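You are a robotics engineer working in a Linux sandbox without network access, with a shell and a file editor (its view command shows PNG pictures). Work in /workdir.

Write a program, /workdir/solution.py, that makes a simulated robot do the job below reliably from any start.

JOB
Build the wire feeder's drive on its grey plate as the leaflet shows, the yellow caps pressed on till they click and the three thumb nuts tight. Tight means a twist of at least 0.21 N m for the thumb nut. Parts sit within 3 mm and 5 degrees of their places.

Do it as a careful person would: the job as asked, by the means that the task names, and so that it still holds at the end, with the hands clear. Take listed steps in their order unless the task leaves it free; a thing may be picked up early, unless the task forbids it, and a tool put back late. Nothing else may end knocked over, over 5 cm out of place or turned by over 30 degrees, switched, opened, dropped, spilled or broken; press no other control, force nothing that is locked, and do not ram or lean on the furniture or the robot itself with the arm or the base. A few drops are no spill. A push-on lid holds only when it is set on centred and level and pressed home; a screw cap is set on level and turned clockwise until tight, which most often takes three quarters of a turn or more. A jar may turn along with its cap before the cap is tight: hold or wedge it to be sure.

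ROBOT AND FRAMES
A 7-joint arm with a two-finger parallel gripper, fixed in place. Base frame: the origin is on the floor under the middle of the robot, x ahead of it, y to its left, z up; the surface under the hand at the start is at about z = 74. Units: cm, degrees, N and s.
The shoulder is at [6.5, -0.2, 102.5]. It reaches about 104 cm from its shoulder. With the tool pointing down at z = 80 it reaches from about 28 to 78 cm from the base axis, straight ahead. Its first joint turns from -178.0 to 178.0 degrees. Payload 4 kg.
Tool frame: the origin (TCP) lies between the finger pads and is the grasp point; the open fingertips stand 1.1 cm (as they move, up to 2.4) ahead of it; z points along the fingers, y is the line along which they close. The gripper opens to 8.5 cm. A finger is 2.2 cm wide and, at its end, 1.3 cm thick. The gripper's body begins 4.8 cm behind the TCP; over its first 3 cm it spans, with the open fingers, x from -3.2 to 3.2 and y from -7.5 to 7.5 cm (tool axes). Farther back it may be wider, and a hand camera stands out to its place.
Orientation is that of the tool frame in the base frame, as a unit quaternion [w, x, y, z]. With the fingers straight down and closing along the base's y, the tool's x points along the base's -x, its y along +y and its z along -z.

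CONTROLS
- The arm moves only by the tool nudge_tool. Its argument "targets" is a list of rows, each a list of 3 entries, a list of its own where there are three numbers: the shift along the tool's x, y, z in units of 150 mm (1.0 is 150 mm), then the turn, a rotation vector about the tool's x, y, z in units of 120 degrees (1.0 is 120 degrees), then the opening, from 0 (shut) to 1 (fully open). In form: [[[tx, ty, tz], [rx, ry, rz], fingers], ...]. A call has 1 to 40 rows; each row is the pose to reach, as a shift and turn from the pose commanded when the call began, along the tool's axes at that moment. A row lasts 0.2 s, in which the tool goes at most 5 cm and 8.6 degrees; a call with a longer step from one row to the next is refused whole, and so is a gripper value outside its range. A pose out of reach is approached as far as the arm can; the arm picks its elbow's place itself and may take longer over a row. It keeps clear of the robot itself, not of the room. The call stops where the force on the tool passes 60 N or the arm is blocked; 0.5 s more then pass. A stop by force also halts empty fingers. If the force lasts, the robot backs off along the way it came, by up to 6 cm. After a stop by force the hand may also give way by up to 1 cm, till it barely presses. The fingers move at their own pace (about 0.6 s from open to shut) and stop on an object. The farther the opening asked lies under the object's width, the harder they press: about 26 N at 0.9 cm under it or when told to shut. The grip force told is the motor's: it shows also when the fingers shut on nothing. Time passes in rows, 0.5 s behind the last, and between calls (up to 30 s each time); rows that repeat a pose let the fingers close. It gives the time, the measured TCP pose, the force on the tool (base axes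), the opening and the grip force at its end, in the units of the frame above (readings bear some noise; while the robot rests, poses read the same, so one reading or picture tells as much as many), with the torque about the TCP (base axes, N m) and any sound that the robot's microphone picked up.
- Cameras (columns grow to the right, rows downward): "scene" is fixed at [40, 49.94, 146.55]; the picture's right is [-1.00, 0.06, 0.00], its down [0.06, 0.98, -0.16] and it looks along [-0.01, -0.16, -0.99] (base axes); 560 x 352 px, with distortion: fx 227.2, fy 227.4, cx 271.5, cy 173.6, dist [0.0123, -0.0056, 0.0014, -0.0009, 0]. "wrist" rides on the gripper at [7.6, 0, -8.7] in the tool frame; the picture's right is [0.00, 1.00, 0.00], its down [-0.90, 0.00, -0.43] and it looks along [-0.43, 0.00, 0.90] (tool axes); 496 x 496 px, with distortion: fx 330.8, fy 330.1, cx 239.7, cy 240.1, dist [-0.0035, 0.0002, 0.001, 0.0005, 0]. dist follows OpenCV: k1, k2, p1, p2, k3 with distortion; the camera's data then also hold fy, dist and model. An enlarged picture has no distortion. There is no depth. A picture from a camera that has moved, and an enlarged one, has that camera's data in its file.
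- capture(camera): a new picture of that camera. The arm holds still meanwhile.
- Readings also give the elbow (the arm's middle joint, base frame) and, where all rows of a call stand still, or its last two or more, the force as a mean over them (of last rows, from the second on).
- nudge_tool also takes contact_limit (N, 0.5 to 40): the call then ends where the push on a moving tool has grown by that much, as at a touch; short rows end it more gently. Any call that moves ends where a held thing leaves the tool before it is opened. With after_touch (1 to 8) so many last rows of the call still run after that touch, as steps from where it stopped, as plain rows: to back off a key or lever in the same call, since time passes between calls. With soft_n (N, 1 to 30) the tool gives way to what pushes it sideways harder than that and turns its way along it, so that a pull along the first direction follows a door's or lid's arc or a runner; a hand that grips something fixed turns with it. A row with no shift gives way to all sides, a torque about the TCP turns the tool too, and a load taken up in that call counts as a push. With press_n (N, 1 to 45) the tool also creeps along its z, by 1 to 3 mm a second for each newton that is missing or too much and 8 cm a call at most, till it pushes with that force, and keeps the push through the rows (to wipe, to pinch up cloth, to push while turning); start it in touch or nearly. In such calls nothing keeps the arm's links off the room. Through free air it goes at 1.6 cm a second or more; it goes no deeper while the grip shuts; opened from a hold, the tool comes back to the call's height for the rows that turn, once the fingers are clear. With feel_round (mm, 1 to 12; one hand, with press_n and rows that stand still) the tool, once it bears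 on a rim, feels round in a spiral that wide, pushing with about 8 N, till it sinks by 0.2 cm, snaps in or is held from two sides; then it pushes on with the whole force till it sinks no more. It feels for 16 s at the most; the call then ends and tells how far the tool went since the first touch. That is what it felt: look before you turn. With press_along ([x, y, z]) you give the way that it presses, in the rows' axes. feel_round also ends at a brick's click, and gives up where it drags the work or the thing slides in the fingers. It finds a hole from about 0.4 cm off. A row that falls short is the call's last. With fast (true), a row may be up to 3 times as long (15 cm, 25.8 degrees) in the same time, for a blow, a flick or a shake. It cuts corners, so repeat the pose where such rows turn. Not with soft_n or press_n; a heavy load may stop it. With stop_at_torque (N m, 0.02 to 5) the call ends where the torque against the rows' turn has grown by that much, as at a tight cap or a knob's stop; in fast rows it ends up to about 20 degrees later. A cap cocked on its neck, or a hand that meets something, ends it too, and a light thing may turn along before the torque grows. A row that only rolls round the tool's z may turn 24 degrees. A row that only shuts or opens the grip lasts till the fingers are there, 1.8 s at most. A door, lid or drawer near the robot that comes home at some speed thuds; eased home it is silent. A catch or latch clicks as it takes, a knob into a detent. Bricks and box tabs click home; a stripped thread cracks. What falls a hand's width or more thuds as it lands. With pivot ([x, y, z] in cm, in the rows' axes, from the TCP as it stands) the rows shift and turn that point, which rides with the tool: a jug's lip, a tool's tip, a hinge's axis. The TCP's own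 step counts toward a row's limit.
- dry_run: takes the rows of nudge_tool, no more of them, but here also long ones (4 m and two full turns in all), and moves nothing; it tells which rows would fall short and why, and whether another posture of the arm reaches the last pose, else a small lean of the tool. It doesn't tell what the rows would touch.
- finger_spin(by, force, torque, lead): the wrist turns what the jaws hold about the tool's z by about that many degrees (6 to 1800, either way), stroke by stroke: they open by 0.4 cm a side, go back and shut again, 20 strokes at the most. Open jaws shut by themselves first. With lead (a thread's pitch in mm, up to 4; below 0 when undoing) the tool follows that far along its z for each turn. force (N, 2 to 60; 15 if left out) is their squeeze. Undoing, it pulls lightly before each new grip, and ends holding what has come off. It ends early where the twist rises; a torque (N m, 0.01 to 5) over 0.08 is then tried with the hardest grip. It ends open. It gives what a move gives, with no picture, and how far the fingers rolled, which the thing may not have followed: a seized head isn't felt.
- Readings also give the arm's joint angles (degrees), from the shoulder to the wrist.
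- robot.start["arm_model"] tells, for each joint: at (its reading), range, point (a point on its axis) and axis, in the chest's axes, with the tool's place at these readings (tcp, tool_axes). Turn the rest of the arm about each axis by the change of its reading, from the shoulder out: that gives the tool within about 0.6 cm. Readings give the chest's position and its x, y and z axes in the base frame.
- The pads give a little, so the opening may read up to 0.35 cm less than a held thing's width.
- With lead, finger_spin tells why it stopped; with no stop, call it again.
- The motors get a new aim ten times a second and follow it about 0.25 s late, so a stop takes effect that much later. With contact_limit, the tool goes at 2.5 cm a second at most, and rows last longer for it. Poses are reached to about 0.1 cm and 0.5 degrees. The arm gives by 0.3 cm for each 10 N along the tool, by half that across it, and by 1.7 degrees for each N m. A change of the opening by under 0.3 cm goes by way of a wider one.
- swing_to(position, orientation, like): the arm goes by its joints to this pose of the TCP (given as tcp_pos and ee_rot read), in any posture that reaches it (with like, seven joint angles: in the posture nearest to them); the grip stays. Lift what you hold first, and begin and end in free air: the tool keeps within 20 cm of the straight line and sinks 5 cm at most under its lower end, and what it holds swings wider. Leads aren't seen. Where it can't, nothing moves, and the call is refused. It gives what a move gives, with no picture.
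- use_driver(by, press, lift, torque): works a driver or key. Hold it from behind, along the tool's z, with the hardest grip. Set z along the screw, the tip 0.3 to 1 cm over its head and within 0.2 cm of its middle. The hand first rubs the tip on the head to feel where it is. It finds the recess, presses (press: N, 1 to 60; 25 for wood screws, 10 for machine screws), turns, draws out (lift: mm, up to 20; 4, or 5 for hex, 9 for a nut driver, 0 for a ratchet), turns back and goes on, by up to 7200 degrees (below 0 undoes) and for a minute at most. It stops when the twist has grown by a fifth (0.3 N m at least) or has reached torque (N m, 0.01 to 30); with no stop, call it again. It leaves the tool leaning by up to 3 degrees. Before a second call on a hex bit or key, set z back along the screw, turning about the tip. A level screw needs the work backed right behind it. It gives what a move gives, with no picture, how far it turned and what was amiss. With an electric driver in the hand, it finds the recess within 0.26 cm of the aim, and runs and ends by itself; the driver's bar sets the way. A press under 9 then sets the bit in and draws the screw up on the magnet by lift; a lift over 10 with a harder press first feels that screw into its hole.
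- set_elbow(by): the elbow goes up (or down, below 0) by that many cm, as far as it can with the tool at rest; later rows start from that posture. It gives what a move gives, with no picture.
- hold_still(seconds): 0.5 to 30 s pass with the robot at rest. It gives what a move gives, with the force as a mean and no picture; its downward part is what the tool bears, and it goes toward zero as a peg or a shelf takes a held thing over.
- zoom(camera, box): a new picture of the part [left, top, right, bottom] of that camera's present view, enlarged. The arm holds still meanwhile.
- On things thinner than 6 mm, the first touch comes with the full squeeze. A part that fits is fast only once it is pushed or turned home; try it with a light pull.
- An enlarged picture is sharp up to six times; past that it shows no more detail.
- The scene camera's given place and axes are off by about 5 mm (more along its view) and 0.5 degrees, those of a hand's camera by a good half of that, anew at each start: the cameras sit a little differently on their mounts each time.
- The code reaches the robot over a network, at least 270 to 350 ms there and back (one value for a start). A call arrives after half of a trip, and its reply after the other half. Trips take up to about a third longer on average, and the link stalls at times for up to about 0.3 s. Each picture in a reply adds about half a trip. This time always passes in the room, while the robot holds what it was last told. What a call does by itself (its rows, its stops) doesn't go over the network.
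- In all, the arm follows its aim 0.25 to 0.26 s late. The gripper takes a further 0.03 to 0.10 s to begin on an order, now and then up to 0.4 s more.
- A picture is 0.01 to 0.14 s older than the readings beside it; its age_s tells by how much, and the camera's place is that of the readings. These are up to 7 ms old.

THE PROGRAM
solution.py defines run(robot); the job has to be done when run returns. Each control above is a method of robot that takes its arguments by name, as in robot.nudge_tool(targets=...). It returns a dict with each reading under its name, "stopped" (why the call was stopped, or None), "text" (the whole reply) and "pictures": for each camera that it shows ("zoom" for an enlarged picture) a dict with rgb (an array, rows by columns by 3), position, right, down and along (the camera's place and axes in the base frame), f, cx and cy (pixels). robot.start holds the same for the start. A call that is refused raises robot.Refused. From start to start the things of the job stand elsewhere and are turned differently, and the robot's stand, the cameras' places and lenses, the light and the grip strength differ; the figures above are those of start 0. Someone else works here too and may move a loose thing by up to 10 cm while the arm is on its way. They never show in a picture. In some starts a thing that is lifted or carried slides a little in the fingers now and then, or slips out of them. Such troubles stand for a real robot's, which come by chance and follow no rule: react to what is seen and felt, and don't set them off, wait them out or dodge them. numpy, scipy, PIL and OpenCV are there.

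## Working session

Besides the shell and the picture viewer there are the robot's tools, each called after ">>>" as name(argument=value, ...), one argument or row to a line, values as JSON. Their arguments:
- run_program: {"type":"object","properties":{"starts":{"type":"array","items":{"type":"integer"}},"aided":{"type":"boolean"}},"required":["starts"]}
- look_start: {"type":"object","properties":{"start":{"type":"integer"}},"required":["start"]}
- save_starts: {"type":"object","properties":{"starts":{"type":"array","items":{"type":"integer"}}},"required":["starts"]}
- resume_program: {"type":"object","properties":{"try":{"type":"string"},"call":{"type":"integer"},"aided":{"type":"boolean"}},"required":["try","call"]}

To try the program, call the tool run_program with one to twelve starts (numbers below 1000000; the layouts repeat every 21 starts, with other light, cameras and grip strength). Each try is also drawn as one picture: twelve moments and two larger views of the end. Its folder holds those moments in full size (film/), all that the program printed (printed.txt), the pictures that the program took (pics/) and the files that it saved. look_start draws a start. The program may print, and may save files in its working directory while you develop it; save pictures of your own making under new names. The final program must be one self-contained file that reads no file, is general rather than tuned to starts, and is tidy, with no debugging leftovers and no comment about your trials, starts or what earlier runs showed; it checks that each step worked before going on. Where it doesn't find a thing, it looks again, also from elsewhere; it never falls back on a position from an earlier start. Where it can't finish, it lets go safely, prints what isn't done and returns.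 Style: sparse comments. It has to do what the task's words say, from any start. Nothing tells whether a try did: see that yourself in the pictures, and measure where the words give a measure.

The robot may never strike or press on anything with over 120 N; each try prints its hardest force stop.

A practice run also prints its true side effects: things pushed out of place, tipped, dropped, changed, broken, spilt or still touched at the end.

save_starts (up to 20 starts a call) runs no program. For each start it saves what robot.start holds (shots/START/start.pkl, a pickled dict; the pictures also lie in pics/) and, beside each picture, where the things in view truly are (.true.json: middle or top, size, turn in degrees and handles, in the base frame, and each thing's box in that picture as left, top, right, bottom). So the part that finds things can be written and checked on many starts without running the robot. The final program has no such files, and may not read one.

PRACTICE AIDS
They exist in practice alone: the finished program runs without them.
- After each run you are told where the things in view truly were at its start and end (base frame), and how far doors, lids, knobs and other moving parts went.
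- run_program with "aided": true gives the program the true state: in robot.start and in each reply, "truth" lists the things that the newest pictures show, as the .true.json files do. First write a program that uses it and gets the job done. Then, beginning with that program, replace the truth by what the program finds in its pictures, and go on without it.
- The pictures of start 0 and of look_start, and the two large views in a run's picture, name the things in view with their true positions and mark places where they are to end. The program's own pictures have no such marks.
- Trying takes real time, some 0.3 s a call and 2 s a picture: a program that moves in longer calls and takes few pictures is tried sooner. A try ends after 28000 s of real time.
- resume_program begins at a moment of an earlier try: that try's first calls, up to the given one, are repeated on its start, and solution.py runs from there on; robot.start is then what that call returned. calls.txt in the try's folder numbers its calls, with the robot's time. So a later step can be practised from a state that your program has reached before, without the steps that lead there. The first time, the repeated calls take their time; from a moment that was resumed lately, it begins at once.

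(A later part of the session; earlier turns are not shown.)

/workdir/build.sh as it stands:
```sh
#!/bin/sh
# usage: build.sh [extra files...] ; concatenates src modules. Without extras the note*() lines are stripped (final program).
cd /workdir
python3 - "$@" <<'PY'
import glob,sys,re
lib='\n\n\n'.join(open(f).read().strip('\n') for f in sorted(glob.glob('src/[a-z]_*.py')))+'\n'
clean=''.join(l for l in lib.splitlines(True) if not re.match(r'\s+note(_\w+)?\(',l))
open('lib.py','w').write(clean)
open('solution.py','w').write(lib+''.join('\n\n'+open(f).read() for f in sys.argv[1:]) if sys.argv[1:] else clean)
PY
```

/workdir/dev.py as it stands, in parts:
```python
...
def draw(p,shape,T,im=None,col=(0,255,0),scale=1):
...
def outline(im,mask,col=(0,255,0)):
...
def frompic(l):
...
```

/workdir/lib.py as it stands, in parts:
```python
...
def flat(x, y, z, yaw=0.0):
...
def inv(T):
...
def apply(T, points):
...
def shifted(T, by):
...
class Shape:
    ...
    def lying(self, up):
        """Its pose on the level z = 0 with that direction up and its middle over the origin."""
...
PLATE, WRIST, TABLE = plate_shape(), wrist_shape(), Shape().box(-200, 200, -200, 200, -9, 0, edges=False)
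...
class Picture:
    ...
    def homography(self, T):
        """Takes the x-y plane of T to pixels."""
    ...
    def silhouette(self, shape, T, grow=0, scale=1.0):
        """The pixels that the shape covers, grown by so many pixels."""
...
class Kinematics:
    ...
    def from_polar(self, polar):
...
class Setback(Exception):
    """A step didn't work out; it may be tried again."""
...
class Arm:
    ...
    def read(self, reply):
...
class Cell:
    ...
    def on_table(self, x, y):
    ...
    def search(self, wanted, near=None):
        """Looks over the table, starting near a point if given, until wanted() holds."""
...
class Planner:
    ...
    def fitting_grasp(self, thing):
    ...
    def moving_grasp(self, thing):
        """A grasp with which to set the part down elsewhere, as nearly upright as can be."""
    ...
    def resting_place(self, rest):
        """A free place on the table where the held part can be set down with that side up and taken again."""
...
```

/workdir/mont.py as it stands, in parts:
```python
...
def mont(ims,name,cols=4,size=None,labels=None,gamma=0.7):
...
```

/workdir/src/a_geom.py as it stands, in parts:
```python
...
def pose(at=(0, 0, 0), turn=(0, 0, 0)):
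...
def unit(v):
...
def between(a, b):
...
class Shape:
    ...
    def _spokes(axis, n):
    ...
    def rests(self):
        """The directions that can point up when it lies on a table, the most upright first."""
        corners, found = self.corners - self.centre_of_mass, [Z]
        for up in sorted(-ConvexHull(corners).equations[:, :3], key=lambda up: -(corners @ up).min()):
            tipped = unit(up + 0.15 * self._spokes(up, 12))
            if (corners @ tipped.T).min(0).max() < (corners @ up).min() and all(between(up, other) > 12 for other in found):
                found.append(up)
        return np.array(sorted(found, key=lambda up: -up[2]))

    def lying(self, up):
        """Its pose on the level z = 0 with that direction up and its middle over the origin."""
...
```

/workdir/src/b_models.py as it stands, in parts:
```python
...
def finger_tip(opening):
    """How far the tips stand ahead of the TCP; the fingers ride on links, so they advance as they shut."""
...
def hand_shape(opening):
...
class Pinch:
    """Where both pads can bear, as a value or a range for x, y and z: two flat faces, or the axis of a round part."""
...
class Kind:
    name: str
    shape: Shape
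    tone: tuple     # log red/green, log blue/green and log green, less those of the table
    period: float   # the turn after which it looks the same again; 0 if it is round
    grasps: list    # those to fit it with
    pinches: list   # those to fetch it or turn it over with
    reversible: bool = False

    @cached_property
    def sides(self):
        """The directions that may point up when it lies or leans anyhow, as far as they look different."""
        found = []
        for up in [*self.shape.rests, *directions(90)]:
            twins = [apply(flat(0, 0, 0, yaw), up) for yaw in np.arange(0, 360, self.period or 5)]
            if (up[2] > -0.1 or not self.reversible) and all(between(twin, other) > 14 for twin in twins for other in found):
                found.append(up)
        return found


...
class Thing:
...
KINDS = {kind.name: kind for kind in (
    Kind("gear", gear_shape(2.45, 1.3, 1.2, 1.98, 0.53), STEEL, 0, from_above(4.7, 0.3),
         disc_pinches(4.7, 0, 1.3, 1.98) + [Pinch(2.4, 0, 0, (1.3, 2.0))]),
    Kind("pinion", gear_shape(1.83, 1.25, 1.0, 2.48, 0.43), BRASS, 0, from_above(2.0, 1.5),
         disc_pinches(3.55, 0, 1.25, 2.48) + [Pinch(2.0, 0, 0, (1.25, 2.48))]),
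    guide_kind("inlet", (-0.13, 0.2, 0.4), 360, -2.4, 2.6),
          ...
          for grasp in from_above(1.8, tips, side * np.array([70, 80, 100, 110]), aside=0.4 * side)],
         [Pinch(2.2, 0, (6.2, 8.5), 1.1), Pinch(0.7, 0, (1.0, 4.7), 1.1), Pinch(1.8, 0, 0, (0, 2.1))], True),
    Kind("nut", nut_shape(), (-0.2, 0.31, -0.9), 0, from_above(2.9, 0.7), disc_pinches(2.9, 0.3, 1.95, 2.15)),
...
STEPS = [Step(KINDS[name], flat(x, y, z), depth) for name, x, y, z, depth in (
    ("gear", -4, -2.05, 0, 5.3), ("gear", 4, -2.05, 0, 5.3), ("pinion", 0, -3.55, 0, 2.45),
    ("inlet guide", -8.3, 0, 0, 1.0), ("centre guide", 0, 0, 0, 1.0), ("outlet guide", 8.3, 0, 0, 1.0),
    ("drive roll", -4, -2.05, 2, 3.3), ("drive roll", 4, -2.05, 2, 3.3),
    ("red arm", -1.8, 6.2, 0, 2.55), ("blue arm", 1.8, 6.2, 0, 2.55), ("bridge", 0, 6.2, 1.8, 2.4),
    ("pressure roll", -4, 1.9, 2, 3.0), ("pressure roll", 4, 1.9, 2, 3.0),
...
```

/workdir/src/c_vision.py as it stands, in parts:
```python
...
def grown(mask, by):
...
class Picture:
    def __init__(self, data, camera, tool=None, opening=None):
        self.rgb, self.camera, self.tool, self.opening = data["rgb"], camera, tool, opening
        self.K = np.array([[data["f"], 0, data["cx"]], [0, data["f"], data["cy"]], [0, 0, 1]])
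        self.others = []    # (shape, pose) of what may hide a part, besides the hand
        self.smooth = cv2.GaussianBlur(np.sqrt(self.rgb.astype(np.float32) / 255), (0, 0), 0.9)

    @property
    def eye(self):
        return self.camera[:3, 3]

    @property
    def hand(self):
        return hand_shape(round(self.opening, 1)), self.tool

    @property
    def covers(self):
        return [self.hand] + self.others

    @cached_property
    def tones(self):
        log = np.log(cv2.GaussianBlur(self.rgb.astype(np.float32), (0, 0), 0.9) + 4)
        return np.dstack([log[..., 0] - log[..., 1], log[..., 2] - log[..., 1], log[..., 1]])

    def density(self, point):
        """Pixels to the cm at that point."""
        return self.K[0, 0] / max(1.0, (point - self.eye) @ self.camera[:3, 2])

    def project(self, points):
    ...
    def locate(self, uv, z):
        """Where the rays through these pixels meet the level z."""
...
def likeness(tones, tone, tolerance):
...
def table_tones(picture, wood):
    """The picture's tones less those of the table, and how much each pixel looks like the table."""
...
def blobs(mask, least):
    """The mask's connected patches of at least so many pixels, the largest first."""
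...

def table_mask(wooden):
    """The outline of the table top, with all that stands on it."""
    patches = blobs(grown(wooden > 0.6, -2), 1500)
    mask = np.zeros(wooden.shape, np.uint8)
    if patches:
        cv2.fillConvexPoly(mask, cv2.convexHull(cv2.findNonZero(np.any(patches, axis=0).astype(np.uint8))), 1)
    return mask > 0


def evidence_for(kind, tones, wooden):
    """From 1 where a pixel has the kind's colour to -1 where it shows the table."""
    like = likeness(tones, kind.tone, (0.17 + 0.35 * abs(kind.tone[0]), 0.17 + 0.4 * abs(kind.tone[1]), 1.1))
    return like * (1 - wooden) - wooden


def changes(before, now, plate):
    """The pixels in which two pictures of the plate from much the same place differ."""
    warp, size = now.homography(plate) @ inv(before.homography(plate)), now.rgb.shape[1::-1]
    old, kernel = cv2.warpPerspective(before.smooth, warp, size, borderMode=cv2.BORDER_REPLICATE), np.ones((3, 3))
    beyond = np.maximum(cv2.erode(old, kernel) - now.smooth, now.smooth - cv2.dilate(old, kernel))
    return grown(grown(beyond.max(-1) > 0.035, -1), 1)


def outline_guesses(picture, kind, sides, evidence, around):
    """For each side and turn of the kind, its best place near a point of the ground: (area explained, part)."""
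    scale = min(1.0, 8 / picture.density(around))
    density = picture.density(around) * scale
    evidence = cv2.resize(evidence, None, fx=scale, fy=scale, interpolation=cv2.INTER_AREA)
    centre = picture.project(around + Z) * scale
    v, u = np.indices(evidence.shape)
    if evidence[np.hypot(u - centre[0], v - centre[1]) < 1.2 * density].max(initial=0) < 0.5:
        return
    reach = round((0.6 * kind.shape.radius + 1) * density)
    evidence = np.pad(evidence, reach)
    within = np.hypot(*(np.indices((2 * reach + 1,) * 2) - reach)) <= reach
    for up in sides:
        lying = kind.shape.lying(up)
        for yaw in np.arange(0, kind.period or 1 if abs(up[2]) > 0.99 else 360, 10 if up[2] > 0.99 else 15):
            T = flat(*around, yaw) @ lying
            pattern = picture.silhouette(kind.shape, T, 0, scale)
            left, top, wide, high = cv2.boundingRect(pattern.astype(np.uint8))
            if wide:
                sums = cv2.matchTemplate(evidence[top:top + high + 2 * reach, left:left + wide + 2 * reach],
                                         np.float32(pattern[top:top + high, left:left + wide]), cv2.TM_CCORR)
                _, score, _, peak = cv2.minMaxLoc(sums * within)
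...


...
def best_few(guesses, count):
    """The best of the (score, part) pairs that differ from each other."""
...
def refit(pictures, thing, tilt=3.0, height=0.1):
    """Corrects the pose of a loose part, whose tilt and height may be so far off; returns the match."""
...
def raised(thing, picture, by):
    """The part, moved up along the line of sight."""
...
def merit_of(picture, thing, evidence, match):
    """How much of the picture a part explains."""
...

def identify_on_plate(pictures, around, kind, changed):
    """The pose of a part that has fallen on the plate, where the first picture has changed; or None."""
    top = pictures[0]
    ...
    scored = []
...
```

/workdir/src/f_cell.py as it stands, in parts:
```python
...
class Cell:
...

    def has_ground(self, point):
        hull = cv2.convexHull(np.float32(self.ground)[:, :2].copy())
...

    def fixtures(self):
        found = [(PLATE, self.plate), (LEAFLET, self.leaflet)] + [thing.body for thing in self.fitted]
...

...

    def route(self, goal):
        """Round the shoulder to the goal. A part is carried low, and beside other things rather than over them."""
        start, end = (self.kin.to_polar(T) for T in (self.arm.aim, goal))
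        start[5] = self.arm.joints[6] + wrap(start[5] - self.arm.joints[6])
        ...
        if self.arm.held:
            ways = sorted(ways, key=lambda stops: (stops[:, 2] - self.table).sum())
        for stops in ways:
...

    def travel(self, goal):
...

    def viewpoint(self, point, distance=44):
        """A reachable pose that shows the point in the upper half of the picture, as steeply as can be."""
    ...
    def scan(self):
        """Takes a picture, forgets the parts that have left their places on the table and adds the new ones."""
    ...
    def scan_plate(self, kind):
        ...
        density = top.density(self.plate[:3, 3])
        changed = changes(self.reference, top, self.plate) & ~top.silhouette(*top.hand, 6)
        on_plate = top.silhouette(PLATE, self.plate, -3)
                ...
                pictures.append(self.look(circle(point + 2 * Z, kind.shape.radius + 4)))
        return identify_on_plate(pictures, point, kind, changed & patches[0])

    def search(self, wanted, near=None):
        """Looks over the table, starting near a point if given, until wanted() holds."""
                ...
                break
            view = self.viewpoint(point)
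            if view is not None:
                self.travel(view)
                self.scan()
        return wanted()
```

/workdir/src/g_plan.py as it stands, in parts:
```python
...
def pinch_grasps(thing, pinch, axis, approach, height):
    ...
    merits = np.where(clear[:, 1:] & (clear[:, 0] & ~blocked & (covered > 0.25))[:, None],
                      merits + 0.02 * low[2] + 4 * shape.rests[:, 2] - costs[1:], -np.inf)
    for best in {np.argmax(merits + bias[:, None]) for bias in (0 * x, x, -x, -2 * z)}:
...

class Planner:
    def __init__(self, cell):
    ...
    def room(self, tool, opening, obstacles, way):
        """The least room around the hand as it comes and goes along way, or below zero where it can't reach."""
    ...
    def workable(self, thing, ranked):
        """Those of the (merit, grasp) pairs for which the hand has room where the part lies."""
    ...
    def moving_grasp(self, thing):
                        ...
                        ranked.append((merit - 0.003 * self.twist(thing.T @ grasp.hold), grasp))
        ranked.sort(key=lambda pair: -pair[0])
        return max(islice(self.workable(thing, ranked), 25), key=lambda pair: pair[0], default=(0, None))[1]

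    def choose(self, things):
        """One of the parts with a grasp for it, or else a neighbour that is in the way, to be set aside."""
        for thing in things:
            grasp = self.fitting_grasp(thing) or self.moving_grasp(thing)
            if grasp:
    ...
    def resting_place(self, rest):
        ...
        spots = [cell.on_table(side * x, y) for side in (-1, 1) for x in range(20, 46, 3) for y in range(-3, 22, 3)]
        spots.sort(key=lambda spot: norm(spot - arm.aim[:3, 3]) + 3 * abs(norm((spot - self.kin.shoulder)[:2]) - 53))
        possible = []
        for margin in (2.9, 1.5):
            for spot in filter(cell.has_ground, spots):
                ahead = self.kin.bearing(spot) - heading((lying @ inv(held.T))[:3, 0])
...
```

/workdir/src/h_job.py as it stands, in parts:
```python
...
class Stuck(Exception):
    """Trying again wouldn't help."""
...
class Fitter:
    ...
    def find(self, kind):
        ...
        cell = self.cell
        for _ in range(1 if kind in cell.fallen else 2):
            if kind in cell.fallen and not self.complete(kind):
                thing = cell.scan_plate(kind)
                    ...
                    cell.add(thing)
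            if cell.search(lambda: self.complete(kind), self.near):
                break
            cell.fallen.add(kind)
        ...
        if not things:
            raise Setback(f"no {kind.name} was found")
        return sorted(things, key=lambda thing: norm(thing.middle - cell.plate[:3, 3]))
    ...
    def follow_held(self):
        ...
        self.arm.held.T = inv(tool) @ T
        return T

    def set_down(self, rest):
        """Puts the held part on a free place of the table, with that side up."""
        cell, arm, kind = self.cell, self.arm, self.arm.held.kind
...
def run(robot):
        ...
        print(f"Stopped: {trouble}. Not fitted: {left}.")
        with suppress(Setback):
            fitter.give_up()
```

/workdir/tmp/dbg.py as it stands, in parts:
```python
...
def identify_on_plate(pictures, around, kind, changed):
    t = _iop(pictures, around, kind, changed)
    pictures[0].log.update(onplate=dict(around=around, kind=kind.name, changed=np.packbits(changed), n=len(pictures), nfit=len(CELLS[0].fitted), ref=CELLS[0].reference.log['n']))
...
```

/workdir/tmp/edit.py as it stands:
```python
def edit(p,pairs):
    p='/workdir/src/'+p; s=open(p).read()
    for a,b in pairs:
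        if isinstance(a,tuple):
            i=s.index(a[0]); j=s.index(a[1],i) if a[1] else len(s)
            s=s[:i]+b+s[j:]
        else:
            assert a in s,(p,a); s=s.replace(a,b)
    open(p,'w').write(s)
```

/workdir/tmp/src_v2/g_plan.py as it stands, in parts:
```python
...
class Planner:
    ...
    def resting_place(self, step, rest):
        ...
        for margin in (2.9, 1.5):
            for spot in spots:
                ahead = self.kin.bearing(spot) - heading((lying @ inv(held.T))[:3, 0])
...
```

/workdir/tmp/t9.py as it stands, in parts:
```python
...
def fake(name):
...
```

View /workdir/tmp/a.png

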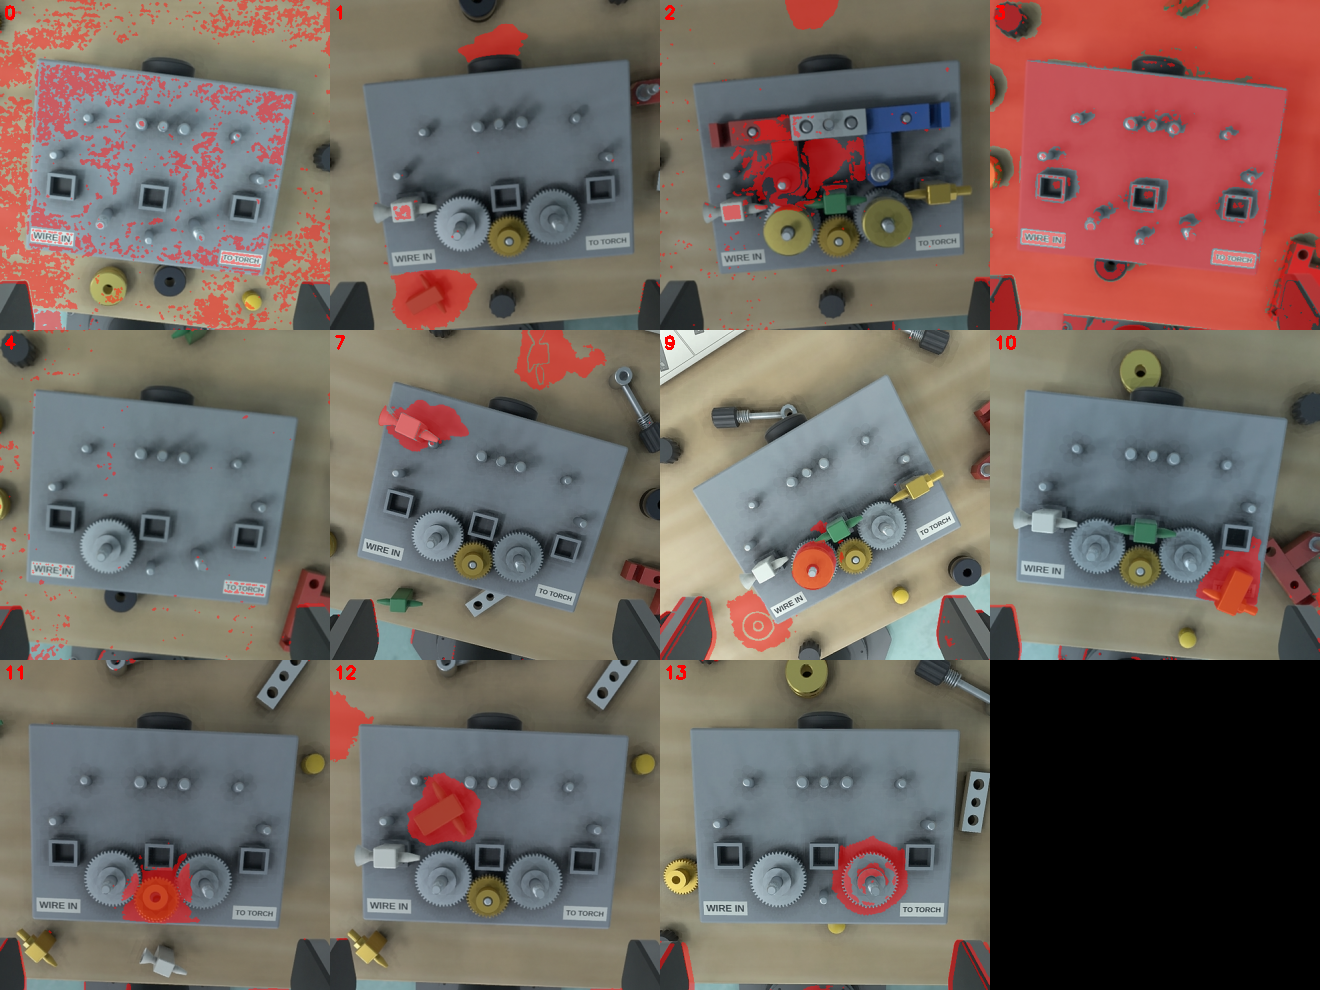

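```bash
cd /workdir && cat > tmp/t27.py <<'EOF'
import re,glob,pickle,numpy as np
np.set_printoptions(precision=1,suppress=True)
for d in sorted(glob.glob('runs/01[278]*')+glob.glob('runs/020*')):
    try: L=open(d+'/debug.txt').read().splitlines(); P=pickle.load(open(d+'/log.pkl','rb'))['plate']
    except Exception as e: continue
    step=''; n=sum(l.startswith('width') for l in L); out=[]
    for i,l in enumerate(L):
        if l.startswith('==='): step=l[9:].rsplit(' ',1)[0]
        if 'left the tool' in l and l.startswith('   ['):
            tcp=np.array(eval(re.search(r'tcp (\[.*?\])',l).group(1)))
            out.append(f"{step} {(np.linalg.inv(P)@np.r_[tcp,1])[:3]}")
    print(d[5:],n,out)
EOF
python3 tmp/t27.py
```

```text
012_start2 20 []
012_start7 22 ['centre guide [-19.7  -6.   -0.2]', 'drive roll [-21.6 -11.6   4.9]']
017_start16 0 []
017_start4 24 ['pressure roll [ 8.   1.1 13.4]']
017_start7 25 []
018_start0 20 []
018_start10 27 ['cap [25.9 -3.   1.9]', 'lever [ -4.4 -12.1   5. ]']
018_start11 21 []
018_start13 30 ['gear [-10.   -8.5   8. ]', 'pressure roll [19.1  2.9  8. ]']
018_start14 31 ['gear [ -3.5 -12.    7.8]', 'pressure roll [41.2 -5.6  2.4]']
018_start16 26 []
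018_start18 29 []
018_start4 36 ['drive roll [-17.4 -10.9   6.6]', 'blue arm [-15.8   5.   12.8]', 'lever [21.4 -0.6  5.9]']
018_start5 24 []
018_start9 25 []
020_start0 27 []
020_start1 8 []
020_start11 5 []
020_start12 35 ['gear [-21.1  11.4   0.7]', 'outlet guide [-19.8 -12.1   0.5]', 'bridge [9.5 9.6 7.3]']
020_start13 3 []
020_start15 10 ['gear [-17.3   4.1   3.7]']
020_start3 15 []
020_start6 9 []
020_start8 8 ['pinion [-25.6   2.6   0.9]']
020_start9 3 []
```

```bash
cd /workdir && cat > tmp/t26.py <<'EOF'
exec(open('/workdir/dev.py').read())
cases=pickle.load(open('/workdir/tmp/onplate.pkl','rb'))
def parts(before, now, plate):
    warp, size = now.homography(plate) @ inv(before.homography(plate)), now.rgb.shape[1::-1]
    old, new, kernel = cv2.warpPerspective(before.tones, warp, size, borderMode=cv2.BORDER_REPLICATE), now.tones, np.ones((3, 3))
    old += np.median((new - old)[now.silhouette(PLATE, plate)], axis=0)
    above, below = new - cv2.dilate(old, kernel), cv2.erode(old, kernel) - new
    slopes = [np.hypot(*np.gradient(t[..., 2])) for t in (old, new)]
    col = np.maximum(above, below)[..., :2].max(-1) > 0.09
    bri = (above[..., 2] > 0.08) | (below[..., 2] > 0.7)
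    edge = slopes[1] > 1.3 * cv2.dilate(slopes[0], np.ones((5, 5))) + 0.025
    return col, bri, edge
ims=[];lab=[]
for k,c in enumerate(cases):
    if k in (5,6,8,14): continue
    top,ref=frompic(c['pics'][0]),frompic(c['ref'])
    col,bri,edge=parts(ref,top,c['plate'])
    im=(top.rgb*0.5).astype(np.uint8); im[col,0]=255; im[bri,2]=255; im[edge,1]=255; ims.append(im); lab.append(str(k))
mont(ims,'/workdir/tmp/a.png',cols=4,size=400,labels=lab,gamma=0.8)
EOF
python3 tmp/t26.py
```

```text
(no output)
```

View /workdir/tmp/a.png

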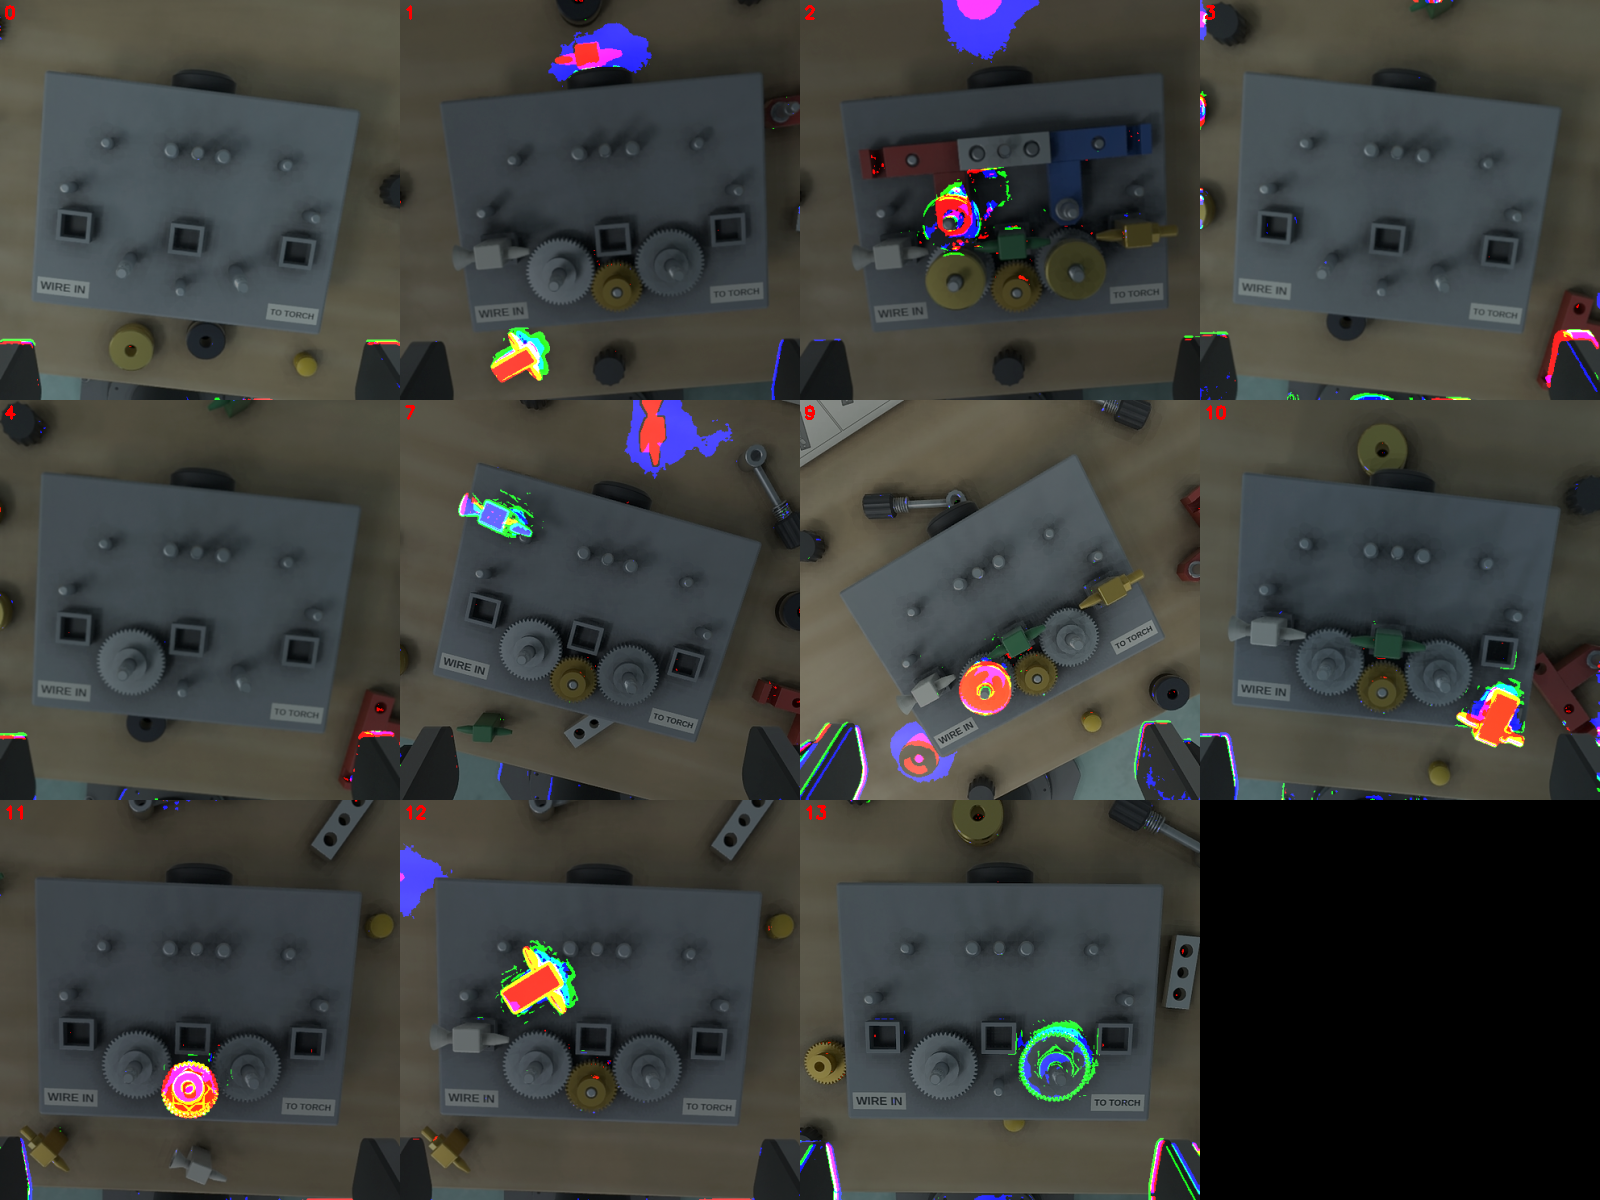

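```bash
cd /workdir && python3 - <<'EOF'
exec(open('/workdir/tmp/edit.py').read())
edit('c_vision.py',[
(("def changes(before, now, plate):","def outline_guesses"),'''def changes(before, now, plate):
    """The pixels that show a new colour or edge, in two pictures of the plate from much the same place."""
    warp, size = now.homography(plate) @ inv(before.homography(plate)), now.rgb.shape[1::-1]
    old, new, kernel = cv2.warpPerspective(before.tones, warp, size, borderMode=cv2.BORDER_REPLICATE), now.tones, np.ones((5, 5))
    old += np.median((new - old)[now.silhouette(PLATE, plate)], axis=0)
    old_slope, new_slope = (np.hypot(*np.gradient(tones[..., 2])) for tones in (old, new))
    differs = (new > cv2.dilate(old, kernel) + 0.08) | (new < cv2.erode(old, kernel) - (0.08, 0.08, 0.5))
    return differs.any(-1) | (new_slope > 1.3 * cv2.dilate(old_slope, kernel) + 0.025)


'''),
(("def identify_on_plate(",None),'''def identify_on_plate(pictures, around, kind, changed, wood, likely):
    """A part that has fallen on the plate where the first picture has changed, or None. The likely poses are tried too."""
    top = pictures[0]
    like = likeness(table_tones(top, wood)[0], kind.tone, (*kind.tolerance, 0.6))
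    evidence = np.float32(np.where(changed, 1.4 * like - 0.4, -0.6))
    guesses = best_few(outline_guesses(top, kind, kind.sides, evidence, around), 30)
    things = [raised(guess, top, lift) for guess in guesses for lift in (0, 1.5, 3, 4.5)] + [Thing(kind, T) for T in likely]

    def merit(thing):
        match = refit(pictures, thing, tilt=15, height=1.0)
        return match * merit_of(top, thing, evidence, match) * (match > 0.4)

    best = max(sorted(things, key=merit)[-8:], key=merit, default=None)
    return best if best and merit(best) > 0 else None
'''),
("like = likeness(tones, kind.tone, (0.17 + 0.35 * abs(kind.tone[0]), 0.17 + 0.4 * abs(kind.tone[1]), 1.1))\n    return like * (1 - wooden) - wooden","return likeness(tones, kind.tone, (*kind.tolerance, 1.1)) * (1 - wooden) - wooden"),
("def table_mask(wooden):",'''def filled(mask, bridging):
    """The mask with its holes and its gaps of up to twice so many pixels closed."""
    mask = np.uint8(grown(mask, bridging))
    cv2.drawContours(mask, cv2.findContours(mask, cv2.RETR_EXTERNAL, cv2.CHAIN_APPROX_SIMPLE)[0], -1, 1, cv2.FILLED)
    return grown(mask, -bridging)


def table_mask(wooden):'''),
])
edit('b_models.py',[("    @cached_property\n    def sides(self):",'''    @property
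    def tolerance(self):
        return 0.17 + 0.35 * abs(self.tone[0]), 0.17 + 0.4 * abs(self.tone[1])

    @cached_property
    def sides(self):''')])
EOF
./build.sh; cat > tmp/t28.py <<'EOF'
exec(open('/workdir/dev.py').read())
cases=pickle.load(open('/workdir/tmp/onplate.pkl','rb'))
ims=[];lab=[]
for k,c in enumerate(cases):
    if k in (3,4,5,6,8,14) or (sys.argv[1:] and str(k) not in sys.argv[1:]): continue
    t0=time.time()
    pics=[frompic(l) for l in c['pics']]; top,ref=pics[0],frompic(c['ref']); P=c['plate']; kind=KINDS[c['o']['kind']]; nfit=c['o']['nfit']
    for p in pics: p.others=[(PLATE,P)]+[(s.kind.shape,P@s.place) for s in STEPS[:nfit]]
    density=top.density(P[:3,3])
    changed=filled(changes(ref,top,P)&~top.silhouette(*top.hand,8),0.3*density)
    on_plate=top.silhouette(PLATE,P,-3)
    patches=[b for b in blobs(grown(grown(changed,-0.2*density),0.2*density),1.5*density**2) if on_plate[b].mean()>0.4]
    if not patches: print(k,'nothing'); continue
    point=top.locate([np.argwhere(patches[0]).mean(0)[::-1]],P[2,3]+1)[0]-Z
    th=identify_on_plate(pics,point,kind,changed&grown(patches[0],density),c['wood'],[P@s.place for s in STEPS[nfit:] if s.kind is kind])
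    print(k,kind.name,th and (apply(inv(P),th.middle).round(2),round(th.tilt),round(refit(pics,th,15,1),2)),[((inv(P)@np.r_[t['centre'],1])[:3].round(1).tolist(),t.get('tilt')) for t in c['truth']],round(time.time()-t0))
    for j,p in enumerate(pics):
        im=p.rgb.copy()
        if j==0: im=outline(im,changed,(255,0,0))
        if th: im=draw(p,kind.shape,th.T,im)
        ims.append(im); lab.append(str(k))
mont(ims,'/workdir/tmp/a.png',cols=6,size=300,labels=lab,gamma=0.7)
EOF
python3 tmp/t28.py
```

```text
0 nothing
1 nothing
2 pressure roll (array([-3.95,  1.87,  2.96]), 1, 0.83) [([-3.9, 1.9, 3.0], 0)] 53
7 inlet guide (array([-8.2 ,  6.94,  1.97]), 0, 0.82) [([-8.2, 6.9, 2.0], 0)] 32
9 drive roll (array([-3.97, -2.02,  2.95]), 1, 0.85) [([-4.0, -2.0, 2.9], 0)] 40
10 outlet guide (array([ 8.83, -4.98,  0.74]), 90, 0.85) [([8.9, -5.0, 0.9], 90)] 34
11 pinion (array([-0.07, -3.12,  3.33]), 21, 0.81) [([-0.1, -3.1, 3.3], 21)] 22
12 centre guide (array([-4.4 ,  3.46,  0.76]), 88, 0.89) [([-4.4, 3.5, 0.8], 90)] 37
13 gear (array([ 4.1, -2. ,  0.9]), 3, 0.78) [([4.1, -2.1, 1.0], 0)] 36
```

View /workdir/tmp/a.png

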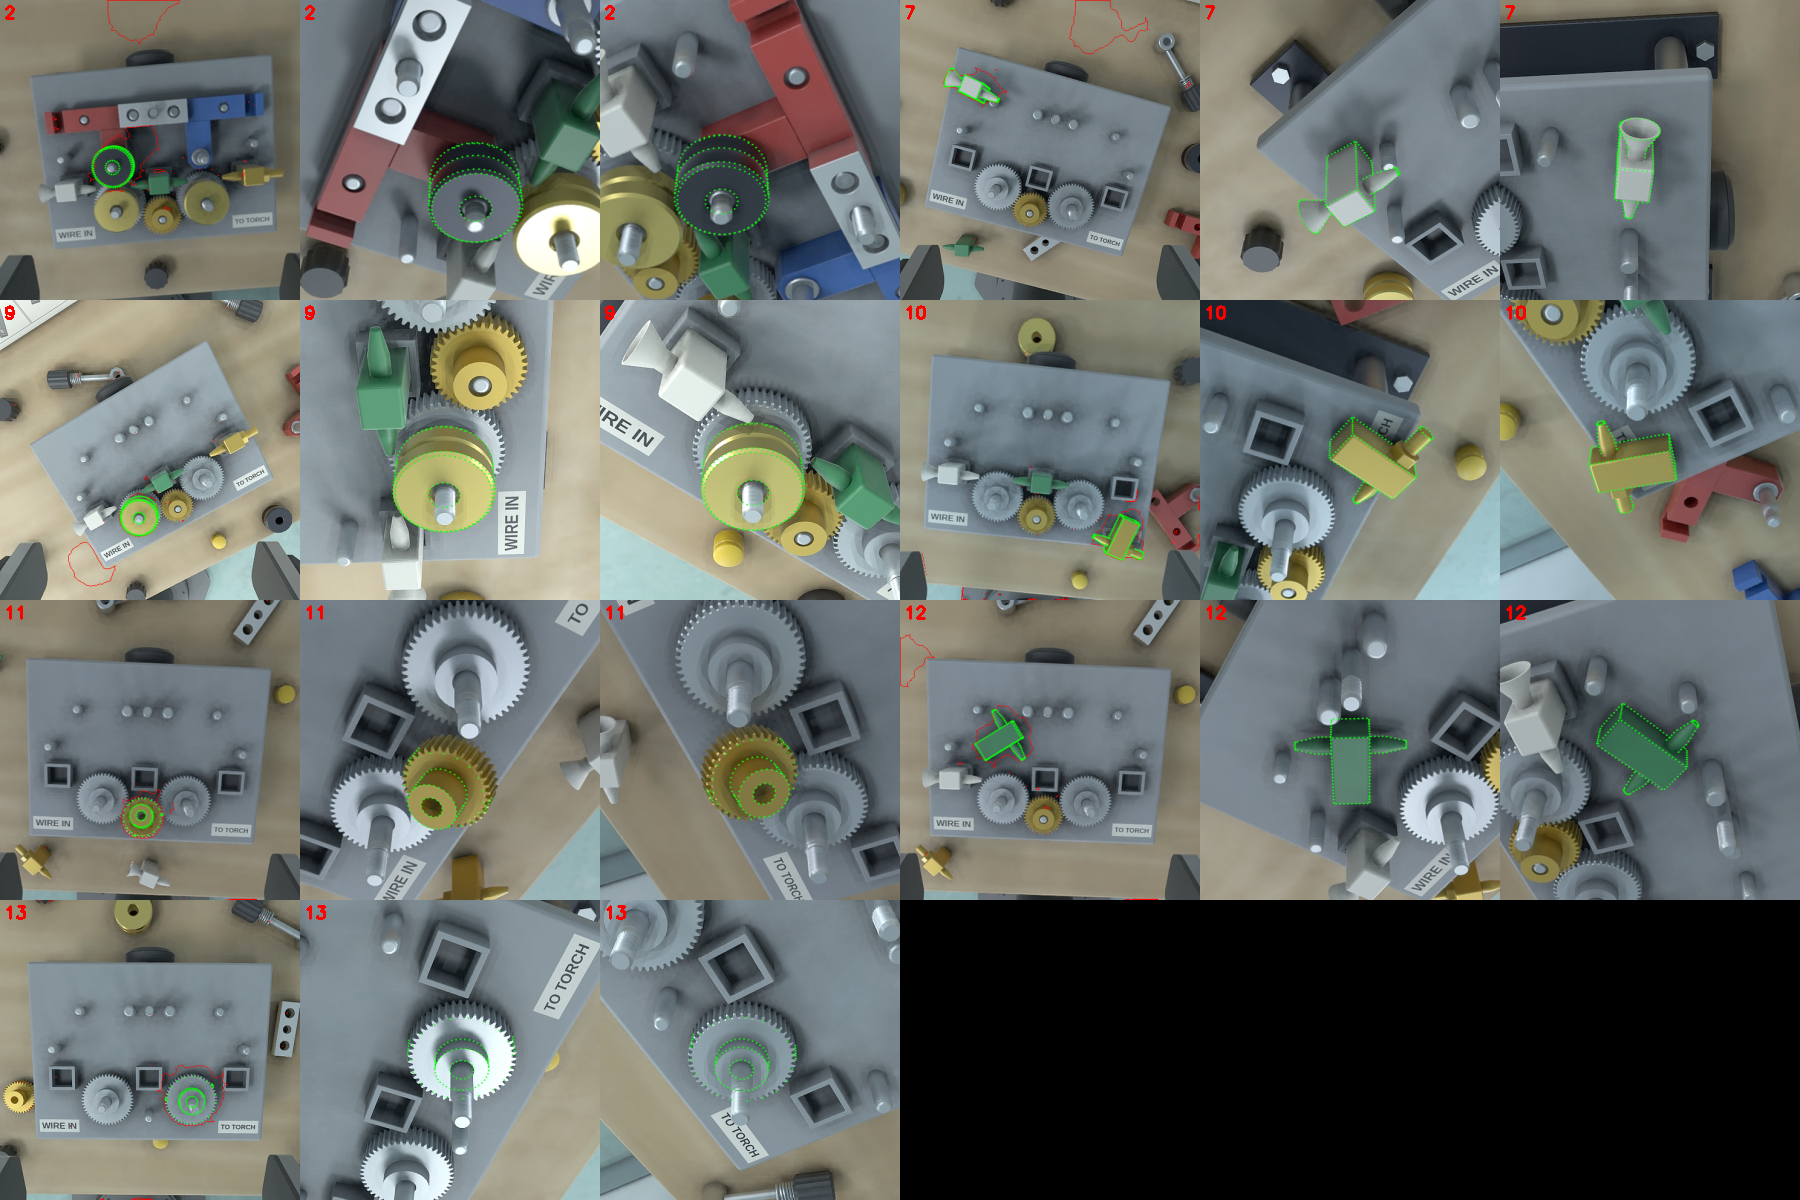

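```bash
cd /workdir && python3 - <<'EOF'
exec(open('/workdir/tmp/edit.py').read())
edit('c_vision.py',[("(match > 0.4)","(match > 0.5)")])
edit('f_cell.py',[
(("    def has_ground(self, point):","    def fixtures"),'''    def inland(self, point):
        """How far inside the known part of the table a point lies."""
        return cv2.pointPolygonTest(cv2.convexHull(np.float32(self.ground)[:, :2].copy()), tuple(point[:2].tolist()), True)

'''),
(("    def route(self, goal):","        start, end ="),'''    def exposure(self, stops):
        """What a slip along this way would cost: the height of the fall, and more near the table's edge."""
        return sum(stop[2] - self.table + 4 * max(0, 3 - self.inland(self.kin.from_polar(stop)[:3, 3])) for stop in stops)

    def route(self, goal):
        """Round the shoulder to the goal. A part is carried low, and beside other things rather than over them."""
'''),
("key=lambda stops: (stops[:, 2] - self.table).sum())","key=self.exposure)"),
(("        changed = changes(self.reference","        if not patches:"),'''        changed = filled(changes(self.reference, top, self.plate) & ~top.silhouette(*top.hand, 8), 0.3 * density)
        on_plate = top.silhouette(PLATE, self.plate, -3)
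        patches = blobs(grown(grown(changed, -0.2 * density), 0.2 * density), 1.5 * density ** 2)
        patches = [patch for patch in patches if on_plate[patch].mean() > 0.3]
'''),
("        return identify_on_plate(pictures, point, kind, changed & patches[0])",
'''        places = [self.plate @ step.place for step in STEPS[len(self.fitted):] if step.kind is kind]
        return identify_on_plate(pictures, point, kind, changed & grown(patches[0], density), self.wood, places)'''),
("def search(self, wanted, near=None):","def search(self, wanted, near=None, distance=44):"),
("def viewpoint(self, point, distance=44):","def viewpoint(self, point, distance):"),
("""            view = self.viewpoint(point)
            if view is not None:
                self.travel(view)
                self.scan()
""","""            with suppress(Setback):
                self.travel(self.viewpoint(point, distance))
                self.scan()
"""),
("""                return T
        return None

    def look(""","""                return T
        raise Setback("the place can't be looked at")

    def look("""),
])
edit('g_plan.py',[
("for spot in filter(cell.has_ground, spots):","for spot in spots:"),
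("        spots.sort(key","        spots = [spot for spot in spots if cell.inland(spot) > 0]\n        spots.sort(key"),
("4 * shape.rests[:, 2]","4 * shape.rests @ thing.kind.best_up"),
("""        ranked.sort(key=lambda pair: -pair[0])
        return max(islice(self.workable(thing, ranked), 25), key=lambda pair: pair[0], default=(0, None))[1]
""","""        ranked.sort(key=lambda pair: -pair[0])
        for options in (ranked, canted(thing, ranked)):
            found = list(islice(self.workable(thing, options), 25))
            if found:
                return max(found, key=lambda pair: pair[0])[1]
        return None
"""),
("class Planner:",'''def canted(thing, ranked):
    """The grasps tipped a little toward one finger, for more reach or room."""
    for merit, grasp in ranked:
        pads = pose((0, 0, finger_tip(grasp.width) - 0.5))
        for cant in (-10, 10):
            hold = grasp.hold @ pads @ pose(turn=(cant, 0, 0)) @ inv(pads)
            if apply(thing.T @ hold, hand_shape(round(grasp.width + 1.6, 1)).corners)[:, 2].min() > thing.bottom + 0.2:
                yield merit, replace(grasp, hold=hold)


class Planner:'''),
])
edit('b_models.py',[
("    reversible: bool = False\n","    reversible: bool = False\n    best_up: tuple = (0, 0, 1)  # the nearer to this its upper side, the sooner it can be stood upright\n"),
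("Pinch(1.8, 0, 0, (0, 2.1))], True),","Pinch(1.8, 0, 0, (0, 2.1))], True, (0, -0.5, 1)),"),
])
edit('a_geom.py',[
(("        corners, found = self.corners - self.centre_of_mass","        return np.array(sorted(found"),'''        corners, found = self.corners - self.centre_of_mass, [Z]
        ups = -ConvexHull(corners).equations[:, :3]
        heights = -(corners @ ups.T).min(0)
        for k in np.argsort(heights):
            tipped = np.vstack([unit(ups[k] + 0.15 * self._spokes(ups[k], 12)), ups[ups @ ups[k] > 0.87]])
            if (corners @ tipped.T).min(0).max() < 1e-4 - heights[k] and all(between(ups[k], other) > 12 for other in found):
                found.append(ups[k])
'''),
])
edit('h_job.py',[
(("        for _ in range(1 if kind in cell.fallen else 2):","            if kind in cell.fallen and"),"        for distance in (44, 34, 52):\n"),
("self.near):\n                break","self.near, distance):\n                break"),
('raise Setback(f"no {kind.name} was found")','raise Stuck(f"no {kind.name} was found")'),
])
EOF
sed -i 's/^def identify_on_plate(pictures, around, kind, changed):/def identify_on_plate(pictures, around, kind, changed, *rest):/; s/t = _iop(pictures, around, kind, changed)/t = _iop(pictures, around, kind, changed, *rest)/' tmp/dbg.py
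./build.sh; python3 - <<'EOF'
exec(open('/workdir/dev.py').read())
for k in KINDS.values(): print(k.name,k.shape.rests.round(1).tolist() if k.period else k.shape.rests[:,2].round(2))
EOF
```

```text
gear [ 1.  0.  0.  0.  0.  0. -0. -0.  0.  0. -0. -0.  0. -0.  0.  0. -0. -1.]
pinion [ 1.   -0.    0.   -0.   -0.   -0.   -0.    0.    0.    0.    0.    0.    0.   -0.   -0.    0.   -0.   -0.55 -0.55 -0.55 -0.55 -0.55 -0.55 -0.55 -0.55 -0.55 -0.55 -0.55 -0.55 -0.55 -0.55 -0.55 -0.55
 -1.  ]
inlet guide [[0.0, 0.0, 1.0], [0.8, 0.0, 0.6], [-0.9, -0.0, 0.5], [-0.0, 1.0, -0.0], [-0.0, -1.0, -0.0], [0.0, 0.0, -1.0]]
centre guide [[0.0, 0.0, 1.0], [0.9, 0.0, 0.5], [-0.9, 0.0, 0.5], [-0.0, 1.0, -0.0], [0.0, -1.0, 0.0], [0.0, 0.0, -1.0]]
outlet guide [[0.0, 0.0, 1.0], [-0.8, 0.0, 0.6], [0.9, 0.0, 0.5], [0.0, -1.0, 0.0], [-0.0, 1.0, -0.0], [0.0, 0.0, -1.0]]
drive roll [ 1. -0.  0.  0. -0.  0. -0. -0.  0.  0. -0. -0. -0. -0.  0.  0.  0. -1.]
red arm [[0.0, 0.0, 1.0], [0.0, -1.0, -0.0], [0.6, 0.8, 0.0], [-0.9, 0.5, -0.0], [0.0, -0.5, -0.8]]
blue arm [[0.0, 0.0, 1.0], [0.0, -1.0, -0.0], [-0.6, 0.8, 0.0], [0.9, 0.5, -0.0], [0.0, -0.5, -0.8]]
bridge [[0.0, 0.0, 1.0], [-0.0, -1.0, -0.0], [-0.0, 1.0, -0.0], [-1.0, -0.0, -0.0], [1.0, -0.0, -0.0], [-0.0, -0.0, -1.0]]
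pressure roll [ 1. -0.  0. -0.  0.  0.  0.  0. -0.  0. -0. -0.  0. -0.  0. -0. -0. -1.]
cap [ 1.    0.02  0.02  0.02  0.02  0.02  0.02  0.02  0.02  0.02  0.02  0.02  0.02  0.02  0.02  0.02  0.02 -1.  ]
lever [[0.0, 0.0, 1.0], [-1.0, 0.0, 0.0], [1.0, 0.0, 0.0], [0.0, -1.0, 0.0], [-0.0, 0.0, -1.0]]
nut [ 1.  0. -0.  0. -0.  0. -0. -0. -0. -0. -0.  0.  0. -0.  0.  0.  0. -1.]
```

```bash
cd /workdir && cat > tmp/t29.py <<'EOF'
exec(open('/workdir/tmp/t9.py').read().split("if __name__")[0])
def chain(c,arm,pl,th):
    s=''
    for n in range(5):
        c.loose=[t for t in c.loose if t.kind is not th.kind]+[th]
        if pl.fitting_grasp(th): return s+'OK'
        g=pl.moving_grasp(th)
        if not g: return s+'NOGRASP'
        c.loose.remove(th); arm.held=Thing(th.kind,inv(g.hold)); arm.width=g.width; arm.aim=th.T@g.hold
        th=Thing(th.kind,pl.resting_place(g.rest)); arm.held=None
        if th.kind.reversible and th.tilt>179: th.T=shifted(th.T@pose(turn=(0,180,0)),0*Z); th.T[2,3]=c.table
        s+='%s>%d '%(g.width,round(th.tilt))
    return s+'LOOP'
if __name__=='__main__':
  d,arm,c,pl=fake('020_start3'); c.loose=[]; rng=np.random.default_rng(0)
  for nm in sys.argv[1:]:
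    kind=KINDS[nm]; seen=[]
    c.fitted=[Thing(s.kind,c.plate@s.place) for s in takewhile(lambda s:s.kind is not kind,STEPS)]
    for up in kind.shape.rests[1:]:
        if not kind.period and any(abs(up[2]-z)<.1 for z in seen) or kind.reversible and up[2]<-.9: continue
        seen.append(up[2]); out=[]
        for k in range(3):
            t0=time.time(); th=Thing(kind,flat(*c.on_table(rng.choice([-1,1])*rng.uniform(18,35),rng.uniform(-8,10)),rng.uniform(0,360))@kind.shape.lying(up)); c.loose=[]
            out.append(chain(c,arm,pl,th)+' %ds'%(time.time()-t0))
        print(nm,up.round(1),out,flush=True)
EOF
(timeout 550 python3 tmp/t29.py lever gear pinion "drive roll" cap nut bridge  & timeout 550 python3 tmp/t29.py "red arm" "inlet guide" "centre guide" "pressure roll" > tmp/o2.txt; wait; cat tmp/o2.txt)
```

```text
lever [-1.  0.  0.] ['0.7>90 1.8>0 OK 42s', '0.7>90 1.8>0 OK 61s', '0.7>90 1.8>0 OK 63s']
red arm [ 0. -1. -0.] ['1.0>0 OK 6s', '2.2>90 1.0>0 OK 17s', '2.2>90 1.0>0 OK 16s']
red arm [0.6 0.8 0. ] ['1.0>0 OK 3s', '1.8>90 1.0>0 OK 25s', '1.0>0 OK 2s']
red arm [-0.9  0.5 -0. ] ['2.0>0 OK 3s', '2.0>0 OK 5s', '1.0>0 OK 2s']
red arm [ 0.  -0.5 -0.8] ['2.2>90 1.0>0 OK 10s', '2.2>90 2.2>0 OK 8s', '2.2>90 1.0>0 OK 11s']
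inlet guide [0.8 0.  0.6] ['1.56>0 OK 2s', '1.56>0 OK 1s', '1.56>0 OK 0s']
inlet guide [-0.9 -0.   0.5] ['1.56>0 OK 1s', '1.56>0 OK 1s', '1.56>0 OK 1s']
inlet guide [-0.  1. -0.] ['3.98>90 5.0>0 OK 2s', '3.98>90 5.0>0 OK 2s', '3.98>90 5.0>0 OK 2s']
inlet guide [-0. -1. -0.] ['3.98>90 5.0>0 OK 2s', '5.0>0 OK 0s', '3.98>90 5.0>0 OK 9s']
inlet guide [ 0.  0. -1.] ['1.56>180 1.56>180 1.56>180 1.56>180 1.56>180 LOOP 112s', '1.56>180 1.56>180 1.56>180 1.56>180 1.56>180 LOOP 137s', '1.56>180 1.56>180 1.56>180 1.56>180 1.56>180 LOOP 123s']
centre guide [0.9 0.  0.5] ['1.56>0 OK 0s', '1.56>0 OK 0s', '3.98>59 1.56>0 OK 2s']
centre guide [-0.9  0.   0.5] ['1.56>0 OK 0s', '1.56>0 OK 0s', '1.56>0 OK 1s']
centre guide [-0.  1. -0.] ['5.2>0 OK 0s', '5.2>0 OK 0s', '5.2>0 OK 0s']
centre guide [ 0. -1.  0.] ['3.98>90 5.2>0 OK 1s', '3.98>90 5.2>0 OK 7s', '5.2>0 OK 0s']
```

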